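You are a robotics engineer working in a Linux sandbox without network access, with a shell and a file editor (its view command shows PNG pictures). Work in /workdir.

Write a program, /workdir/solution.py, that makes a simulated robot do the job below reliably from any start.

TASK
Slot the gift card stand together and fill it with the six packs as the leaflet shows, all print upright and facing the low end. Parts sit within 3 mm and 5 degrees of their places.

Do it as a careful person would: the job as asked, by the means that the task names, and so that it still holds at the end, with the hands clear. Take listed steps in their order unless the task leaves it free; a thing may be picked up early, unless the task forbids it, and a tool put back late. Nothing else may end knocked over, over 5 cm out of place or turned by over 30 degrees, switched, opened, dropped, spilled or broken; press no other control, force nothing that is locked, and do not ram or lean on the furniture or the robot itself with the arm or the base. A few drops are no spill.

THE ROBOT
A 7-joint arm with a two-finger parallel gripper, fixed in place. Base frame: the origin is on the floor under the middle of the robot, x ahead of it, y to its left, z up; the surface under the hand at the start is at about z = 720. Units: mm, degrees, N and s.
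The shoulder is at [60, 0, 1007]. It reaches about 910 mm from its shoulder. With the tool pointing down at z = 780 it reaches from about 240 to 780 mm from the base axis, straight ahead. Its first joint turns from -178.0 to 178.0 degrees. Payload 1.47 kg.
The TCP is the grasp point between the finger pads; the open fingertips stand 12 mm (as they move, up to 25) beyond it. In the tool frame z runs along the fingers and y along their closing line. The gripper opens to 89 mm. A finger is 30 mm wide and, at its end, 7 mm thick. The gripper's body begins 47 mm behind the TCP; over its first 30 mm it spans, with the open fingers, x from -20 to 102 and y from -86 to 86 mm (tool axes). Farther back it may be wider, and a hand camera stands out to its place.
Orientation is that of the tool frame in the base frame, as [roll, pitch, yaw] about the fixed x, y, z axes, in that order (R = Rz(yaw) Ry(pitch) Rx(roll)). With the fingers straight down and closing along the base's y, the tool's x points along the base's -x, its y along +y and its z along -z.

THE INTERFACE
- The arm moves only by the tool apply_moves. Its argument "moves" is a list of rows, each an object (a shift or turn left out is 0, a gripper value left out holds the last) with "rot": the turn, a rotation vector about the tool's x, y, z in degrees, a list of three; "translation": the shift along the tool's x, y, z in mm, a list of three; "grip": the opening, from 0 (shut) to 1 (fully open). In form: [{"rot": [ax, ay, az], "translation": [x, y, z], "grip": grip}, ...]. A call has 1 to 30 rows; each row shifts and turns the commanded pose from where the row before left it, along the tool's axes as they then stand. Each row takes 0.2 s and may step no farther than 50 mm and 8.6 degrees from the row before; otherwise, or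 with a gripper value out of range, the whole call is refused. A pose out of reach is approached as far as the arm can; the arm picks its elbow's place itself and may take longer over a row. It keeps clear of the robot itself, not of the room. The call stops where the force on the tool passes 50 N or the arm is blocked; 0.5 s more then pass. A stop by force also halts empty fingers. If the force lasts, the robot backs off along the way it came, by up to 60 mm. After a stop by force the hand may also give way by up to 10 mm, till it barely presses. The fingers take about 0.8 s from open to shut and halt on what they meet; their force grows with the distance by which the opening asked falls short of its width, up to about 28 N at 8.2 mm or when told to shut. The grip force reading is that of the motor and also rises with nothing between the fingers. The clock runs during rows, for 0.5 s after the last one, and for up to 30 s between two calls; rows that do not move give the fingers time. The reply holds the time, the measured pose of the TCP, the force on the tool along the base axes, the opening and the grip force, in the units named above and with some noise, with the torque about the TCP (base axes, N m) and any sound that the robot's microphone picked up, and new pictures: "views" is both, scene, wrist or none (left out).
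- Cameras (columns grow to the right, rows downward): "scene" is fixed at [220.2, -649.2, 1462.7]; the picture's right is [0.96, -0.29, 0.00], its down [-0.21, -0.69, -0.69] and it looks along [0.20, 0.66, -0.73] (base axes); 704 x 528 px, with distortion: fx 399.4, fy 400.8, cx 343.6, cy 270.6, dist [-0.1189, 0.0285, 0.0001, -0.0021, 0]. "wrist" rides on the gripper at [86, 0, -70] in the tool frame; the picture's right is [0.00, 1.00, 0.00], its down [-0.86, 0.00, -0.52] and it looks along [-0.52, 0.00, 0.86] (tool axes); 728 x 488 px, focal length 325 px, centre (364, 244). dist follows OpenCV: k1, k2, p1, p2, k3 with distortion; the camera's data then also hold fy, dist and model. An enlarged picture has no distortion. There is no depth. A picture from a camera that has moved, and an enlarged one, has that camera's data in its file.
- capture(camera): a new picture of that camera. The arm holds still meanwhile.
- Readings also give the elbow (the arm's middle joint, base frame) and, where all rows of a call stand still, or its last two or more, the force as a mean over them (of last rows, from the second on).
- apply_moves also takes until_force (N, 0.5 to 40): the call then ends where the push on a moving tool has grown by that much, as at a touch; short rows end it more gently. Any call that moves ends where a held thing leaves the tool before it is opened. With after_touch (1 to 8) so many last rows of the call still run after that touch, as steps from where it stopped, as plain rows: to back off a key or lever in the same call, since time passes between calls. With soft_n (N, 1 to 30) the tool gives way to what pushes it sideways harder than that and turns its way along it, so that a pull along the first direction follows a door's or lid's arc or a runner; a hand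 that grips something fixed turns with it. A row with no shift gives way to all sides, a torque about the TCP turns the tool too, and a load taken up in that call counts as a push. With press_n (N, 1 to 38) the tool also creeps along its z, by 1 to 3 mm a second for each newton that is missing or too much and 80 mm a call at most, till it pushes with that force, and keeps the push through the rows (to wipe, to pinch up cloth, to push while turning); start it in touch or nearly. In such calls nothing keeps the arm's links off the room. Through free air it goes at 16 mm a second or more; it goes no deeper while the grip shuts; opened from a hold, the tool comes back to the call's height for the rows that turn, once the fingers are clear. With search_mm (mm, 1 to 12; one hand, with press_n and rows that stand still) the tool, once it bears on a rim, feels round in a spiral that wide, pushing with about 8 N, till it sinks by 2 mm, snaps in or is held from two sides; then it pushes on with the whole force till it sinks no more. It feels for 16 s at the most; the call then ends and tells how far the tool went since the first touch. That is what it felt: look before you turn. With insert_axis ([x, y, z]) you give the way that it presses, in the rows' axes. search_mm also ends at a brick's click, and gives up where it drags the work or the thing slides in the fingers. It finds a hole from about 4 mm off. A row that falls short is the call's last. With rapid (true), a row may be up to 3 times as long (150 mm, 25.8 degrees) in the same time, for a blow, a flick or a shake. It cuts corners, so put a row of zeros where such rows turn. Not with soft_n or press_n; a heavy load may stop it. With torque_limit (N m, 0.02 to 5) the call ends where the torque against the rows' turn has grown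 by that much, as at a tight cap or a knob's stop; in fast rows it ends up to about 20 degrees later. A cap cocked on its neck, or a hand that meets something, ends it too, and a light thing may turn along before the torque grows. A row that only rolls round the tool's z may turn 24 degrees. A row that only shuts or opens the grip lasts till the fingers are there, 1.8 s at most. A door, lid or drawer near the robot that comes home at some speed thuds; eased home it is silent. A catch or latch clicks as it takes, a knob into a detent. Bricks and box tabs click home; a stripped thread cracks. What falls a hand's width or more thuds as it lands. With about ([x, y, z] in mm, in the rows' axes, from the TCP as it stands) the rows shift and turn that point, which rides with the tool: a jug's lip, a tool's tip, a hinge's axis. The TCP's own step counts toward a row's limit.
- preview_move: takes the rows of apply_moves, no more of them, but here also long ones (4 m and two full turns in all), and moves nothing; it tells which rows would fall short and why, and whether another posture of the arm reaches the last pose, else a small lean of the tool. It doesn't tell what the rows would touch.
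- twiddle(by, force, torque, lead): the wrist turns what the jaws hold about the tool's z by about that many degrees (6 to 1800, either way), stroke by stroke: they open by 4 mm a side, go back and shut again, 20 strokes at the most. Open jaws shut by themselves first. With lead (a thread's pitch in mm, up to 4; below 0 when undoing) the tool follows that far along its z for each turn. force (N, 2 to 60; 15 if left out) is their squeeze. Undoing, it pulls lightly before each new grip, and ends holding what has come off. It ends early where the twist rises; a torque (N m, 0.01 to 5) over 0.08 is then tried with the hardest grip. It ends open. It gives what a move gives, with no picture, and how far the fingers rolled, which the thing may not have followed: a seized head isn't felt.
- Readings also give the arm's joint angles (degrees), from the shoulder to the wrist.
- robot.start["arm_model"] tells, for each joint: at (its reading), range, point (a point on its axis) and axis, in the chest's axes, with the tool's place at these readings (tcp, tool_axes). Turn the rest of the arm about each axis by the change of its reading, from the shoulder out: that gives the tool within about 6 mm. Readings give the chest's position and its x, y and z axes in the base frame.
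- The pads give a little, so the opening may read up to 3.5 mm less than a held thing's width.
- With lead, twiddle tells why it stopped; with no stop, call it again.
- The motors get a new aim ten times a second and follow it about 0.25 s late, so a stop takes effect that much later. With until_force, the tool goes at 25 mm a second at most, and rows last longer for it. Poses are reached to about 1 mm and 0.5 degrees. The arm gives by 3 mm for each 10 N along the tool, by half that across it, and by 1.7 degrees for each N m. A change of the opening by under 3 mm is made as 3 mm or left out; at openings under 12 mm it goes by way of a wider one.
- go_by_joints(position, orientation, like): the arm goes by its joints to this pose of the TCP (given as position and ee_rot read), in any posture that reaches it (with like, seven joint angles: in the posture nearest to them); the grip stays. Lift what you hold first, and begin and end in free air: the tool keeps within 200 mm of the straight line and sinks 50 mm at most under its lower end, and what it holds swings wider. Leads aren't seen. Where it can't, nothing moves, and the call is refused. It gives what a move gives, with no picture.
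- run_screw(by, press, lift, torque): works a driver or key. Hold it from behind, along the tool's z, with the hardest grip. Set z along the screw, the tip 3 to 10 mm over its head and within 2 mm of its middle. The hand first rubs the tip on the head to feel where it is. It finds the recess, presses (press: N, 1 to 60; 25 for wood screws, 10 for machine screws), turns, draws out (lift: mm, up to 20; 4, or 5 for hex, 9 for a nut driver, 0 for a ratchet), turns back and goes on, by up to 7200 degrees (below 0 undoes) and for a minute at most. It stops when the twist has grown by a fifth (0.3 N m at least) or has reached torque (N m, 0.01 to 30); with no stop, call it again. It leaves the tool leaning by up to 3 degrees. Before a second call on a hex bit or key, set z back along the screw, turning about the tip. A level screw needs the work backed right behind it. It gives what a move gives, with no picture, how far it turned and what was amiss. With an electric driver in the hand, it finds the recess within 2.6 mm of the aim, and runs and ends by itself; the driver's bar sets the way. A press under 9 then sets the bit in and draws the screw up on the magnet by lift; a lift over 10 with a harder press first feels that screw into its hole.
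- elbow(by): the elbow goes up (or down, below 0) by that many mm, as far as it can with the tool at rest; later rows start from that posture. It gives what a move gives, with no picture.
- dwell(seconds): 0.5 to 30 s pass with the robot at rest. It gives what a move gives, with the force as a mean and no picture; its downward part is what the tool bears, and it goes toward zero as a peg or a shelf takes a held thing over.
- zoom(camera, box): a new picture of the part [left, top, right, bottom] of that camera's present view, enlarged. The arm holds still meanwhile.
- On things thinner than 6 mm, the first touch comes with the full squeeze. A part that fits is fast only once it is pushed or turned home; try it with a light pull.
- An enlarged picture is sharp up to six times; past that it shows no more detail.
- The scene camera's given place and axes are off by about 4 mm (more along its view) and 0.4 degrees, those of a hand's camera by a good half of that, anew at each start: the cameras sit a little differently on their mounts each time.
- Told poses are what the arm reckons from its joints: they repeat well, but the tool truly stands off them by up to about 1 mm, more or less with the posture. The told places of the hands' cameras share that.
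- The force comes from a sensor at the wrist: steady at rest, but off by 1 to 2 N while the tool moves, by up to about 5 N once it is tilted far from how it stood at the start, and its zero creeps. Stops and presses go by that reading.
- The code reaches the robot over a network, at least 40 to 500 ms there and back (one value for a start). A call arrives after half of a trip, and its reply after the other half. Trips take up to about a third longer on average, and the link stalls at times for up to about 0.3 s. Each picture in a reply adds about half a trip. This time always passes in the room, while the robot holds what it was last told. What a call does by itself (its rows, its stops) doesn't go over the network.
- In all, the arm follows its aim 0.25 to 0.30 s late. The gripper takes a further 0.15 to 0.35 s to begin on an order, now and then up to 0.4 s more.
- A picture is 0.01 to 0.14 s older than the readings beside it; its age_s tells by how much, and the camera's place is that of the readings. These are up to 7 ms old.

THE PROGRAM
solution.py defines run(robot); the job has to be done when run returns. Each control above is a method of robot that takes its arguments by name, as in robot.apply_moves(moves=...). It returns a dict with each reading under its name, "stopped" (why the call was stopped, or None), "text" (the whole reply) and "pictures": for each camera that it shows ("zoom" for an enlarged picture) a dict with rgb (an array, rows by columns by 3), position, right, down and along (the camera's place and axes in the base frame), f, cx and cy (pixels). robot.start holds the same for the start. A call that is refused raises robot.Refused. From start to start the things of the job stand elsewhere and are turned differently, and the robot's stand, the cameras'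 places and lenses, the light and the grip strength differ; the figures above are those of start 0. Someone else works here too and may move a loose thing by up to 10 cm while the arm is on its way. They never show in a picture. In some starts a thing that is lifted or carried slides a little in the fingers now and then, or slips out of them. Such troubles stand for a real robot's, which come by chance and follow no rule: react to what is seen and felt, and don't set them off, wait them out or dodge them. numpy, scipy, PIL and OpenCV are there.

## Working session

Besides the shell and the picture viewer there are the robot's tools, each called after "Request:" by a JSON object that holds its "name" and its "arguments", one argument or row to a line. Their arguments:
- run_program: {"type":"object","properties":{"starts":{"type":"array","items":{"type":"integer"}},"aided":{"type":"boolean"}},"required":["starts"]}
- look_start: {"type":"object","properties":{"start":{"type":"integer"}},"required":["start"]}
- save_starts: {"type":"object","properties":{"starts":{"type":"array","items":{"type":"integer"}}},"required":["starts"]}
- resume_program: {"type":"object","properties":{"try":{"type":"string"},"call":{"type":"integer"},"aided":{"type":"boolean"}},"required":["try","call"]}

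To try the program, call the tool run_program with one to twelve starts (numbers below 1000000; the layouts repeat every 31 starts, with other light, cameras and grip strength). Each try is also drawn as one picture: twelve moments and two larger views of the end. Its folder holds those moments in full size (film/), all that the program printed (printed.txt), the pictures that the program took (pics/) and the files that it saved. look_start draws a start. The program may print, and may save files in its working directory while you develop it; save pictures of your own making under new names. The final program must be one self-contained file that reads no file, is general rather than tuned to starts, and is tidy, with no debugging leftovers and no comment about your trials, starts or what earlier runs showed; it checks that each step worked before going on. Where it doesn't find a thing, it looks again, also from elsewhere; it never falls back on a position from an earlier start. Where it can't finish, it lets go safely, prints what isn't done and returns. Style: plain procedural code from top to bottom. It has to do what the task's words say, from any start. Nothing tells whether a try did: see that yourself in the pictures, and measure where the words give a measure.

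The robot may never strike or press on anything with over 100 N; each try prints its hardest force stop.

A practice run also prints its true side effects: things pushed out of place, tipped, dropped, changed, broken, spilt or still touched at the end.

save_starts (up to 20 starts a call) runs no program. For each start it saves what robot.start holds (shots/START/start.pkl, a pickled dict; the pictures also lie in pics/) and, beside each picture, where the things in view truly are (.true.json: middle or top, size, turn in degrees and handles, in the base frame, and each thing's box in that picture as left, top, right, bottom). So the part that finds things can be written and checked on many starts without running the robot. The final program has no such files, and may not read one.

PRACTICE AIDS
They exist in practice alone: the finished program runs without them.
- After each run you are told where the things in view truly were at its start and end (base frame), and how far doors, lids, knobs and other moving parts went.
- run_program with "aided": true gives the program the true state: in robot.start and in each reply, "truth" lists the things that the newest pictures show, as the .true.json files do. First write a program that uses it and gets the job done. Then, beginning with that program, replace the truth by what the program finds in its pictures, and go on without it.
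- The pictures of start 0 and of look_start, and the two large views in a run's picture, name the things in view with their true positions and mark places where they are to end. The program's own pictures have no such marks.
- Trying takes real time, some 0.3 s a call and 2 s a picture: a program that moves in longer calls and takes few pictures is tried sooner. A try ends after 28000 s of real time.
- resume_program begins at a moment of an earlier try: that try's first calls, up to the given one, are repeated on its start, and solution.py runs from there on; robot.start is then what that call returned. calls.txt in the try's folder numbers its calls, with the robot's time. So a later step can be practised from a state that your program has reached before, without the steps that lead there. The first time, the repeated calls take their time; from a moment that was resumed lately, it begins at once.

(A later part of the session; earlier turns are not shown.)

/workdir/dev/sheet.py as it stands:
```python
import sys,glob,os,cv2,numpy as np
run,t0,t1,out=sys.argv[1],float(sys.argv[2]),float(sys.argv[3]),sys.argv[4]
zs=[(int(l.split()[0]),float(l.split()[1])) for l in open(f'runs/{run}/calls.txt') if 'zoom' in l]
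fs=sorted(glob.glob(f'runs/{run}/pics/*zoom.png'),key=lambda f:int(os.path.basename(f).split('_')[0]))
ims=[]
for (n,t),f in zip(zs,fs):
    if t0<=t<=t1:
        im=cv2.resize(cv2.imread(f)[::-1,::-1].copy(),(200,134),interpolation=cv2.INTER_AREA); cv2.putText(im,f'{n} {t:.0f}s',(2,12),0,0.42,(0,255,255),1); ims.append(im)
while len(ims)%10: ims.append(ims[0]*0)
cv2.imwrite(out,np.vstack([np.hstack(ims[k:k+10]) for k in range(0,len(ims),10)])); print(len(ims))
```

View /workdir/dev/a.png

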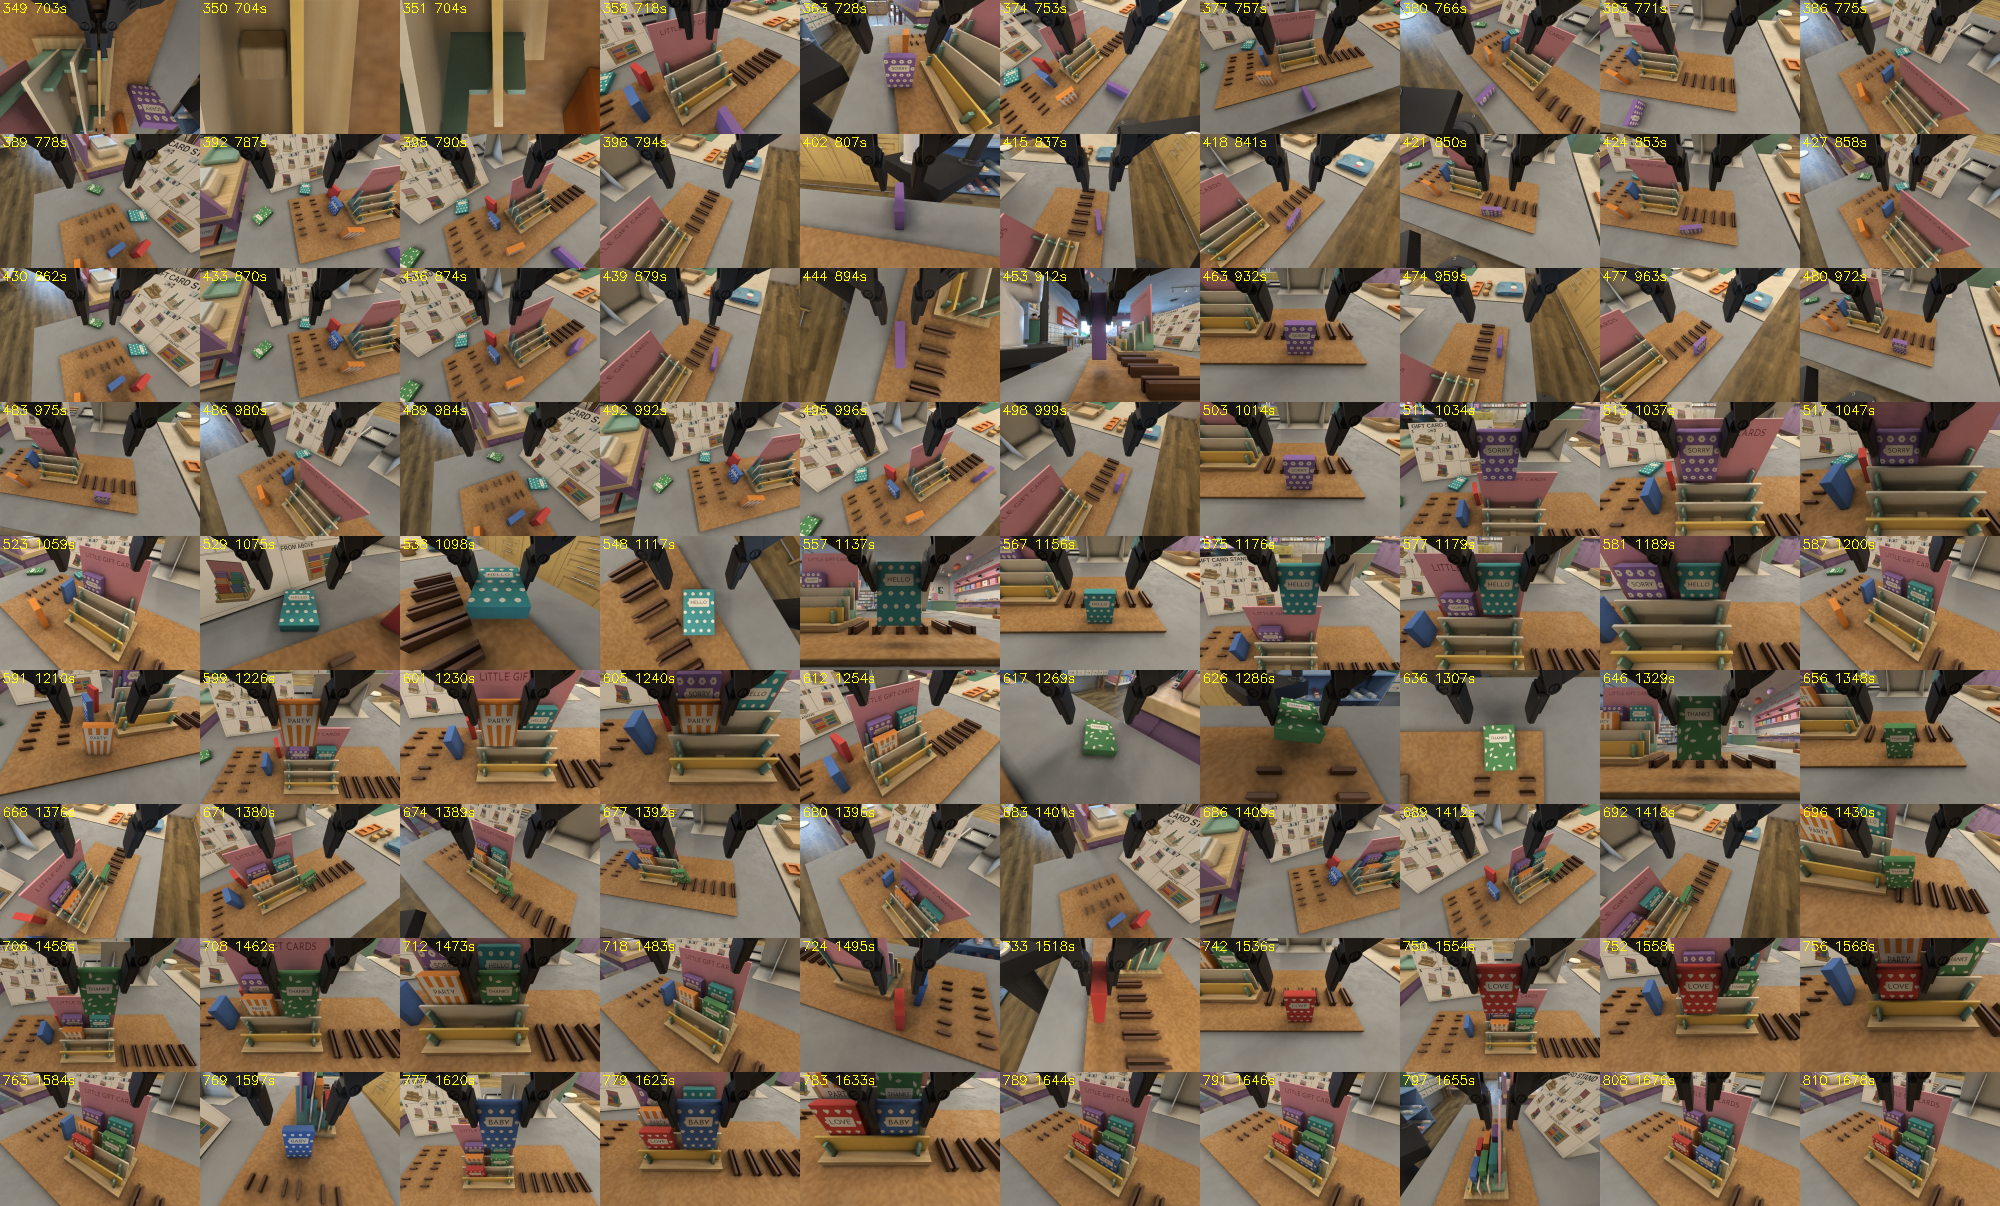

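```bash
cd /workdir; python3 dev/sheet.py 041_start142 95 330 dev/m0.png; python3 dev/sheet.py 041_start137 620 760 dev/m1.png; python3 dev/sheet.py 041_start141 650 730 dev/b.png; python3 dev/sheet.py 041_start146 600 760 dev/c.png; python3 - <<'EOF'
import cv2,numpy as np
out=[]
for n,f in (('142','m0'),('137','m1'),('141','b'),('146','c')):
    bar=np.zeros((24,2000,3),np.uint8); cv2.putText(bar,'start '+n,(4,18),0,0.6,(255,255,255),2); out+=[bar,cv2.imread(f'dev/{f}.png')]
cv2.imwrite('dev/a.png',np.vstack(out))
EOF
grep -n "#" solution.py | grep -v "# -----" | head; grep -nE "open\(|pickle|truth|trace|import " solution.py
```

```text
30
20
10
20
851:# Two rounds of views: the spot on the board, and the side and the pitch from which to look at it.
7:from itertools import product
8:from types import SimpleNamespace
10:import cv2
11:import numpy as np
12:from numpy.linalg import inv, norm
13:from scipy.optimize import least_squares
14:from scipy.spatial.transform import Rotation
```

View /workdir/dev/a.png

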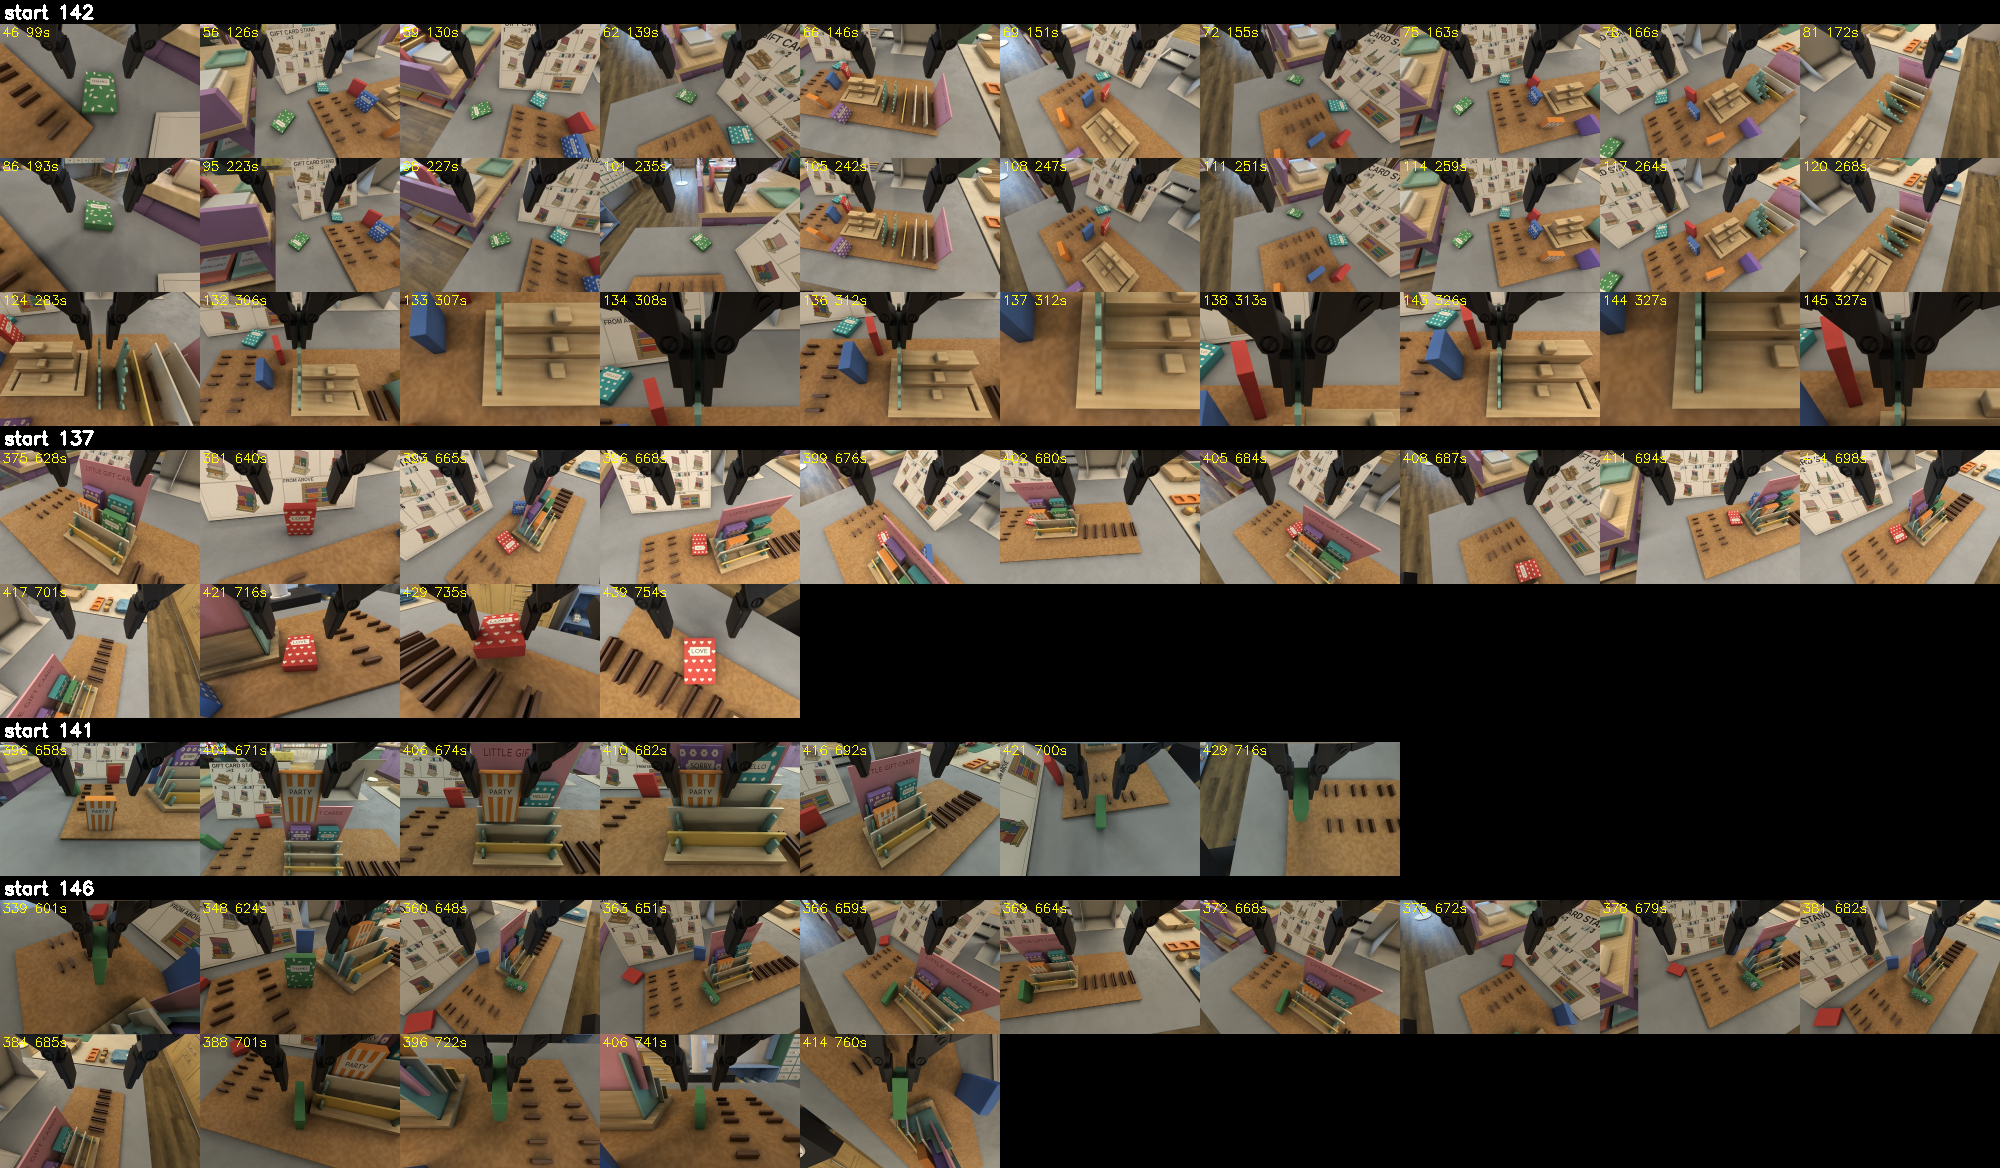

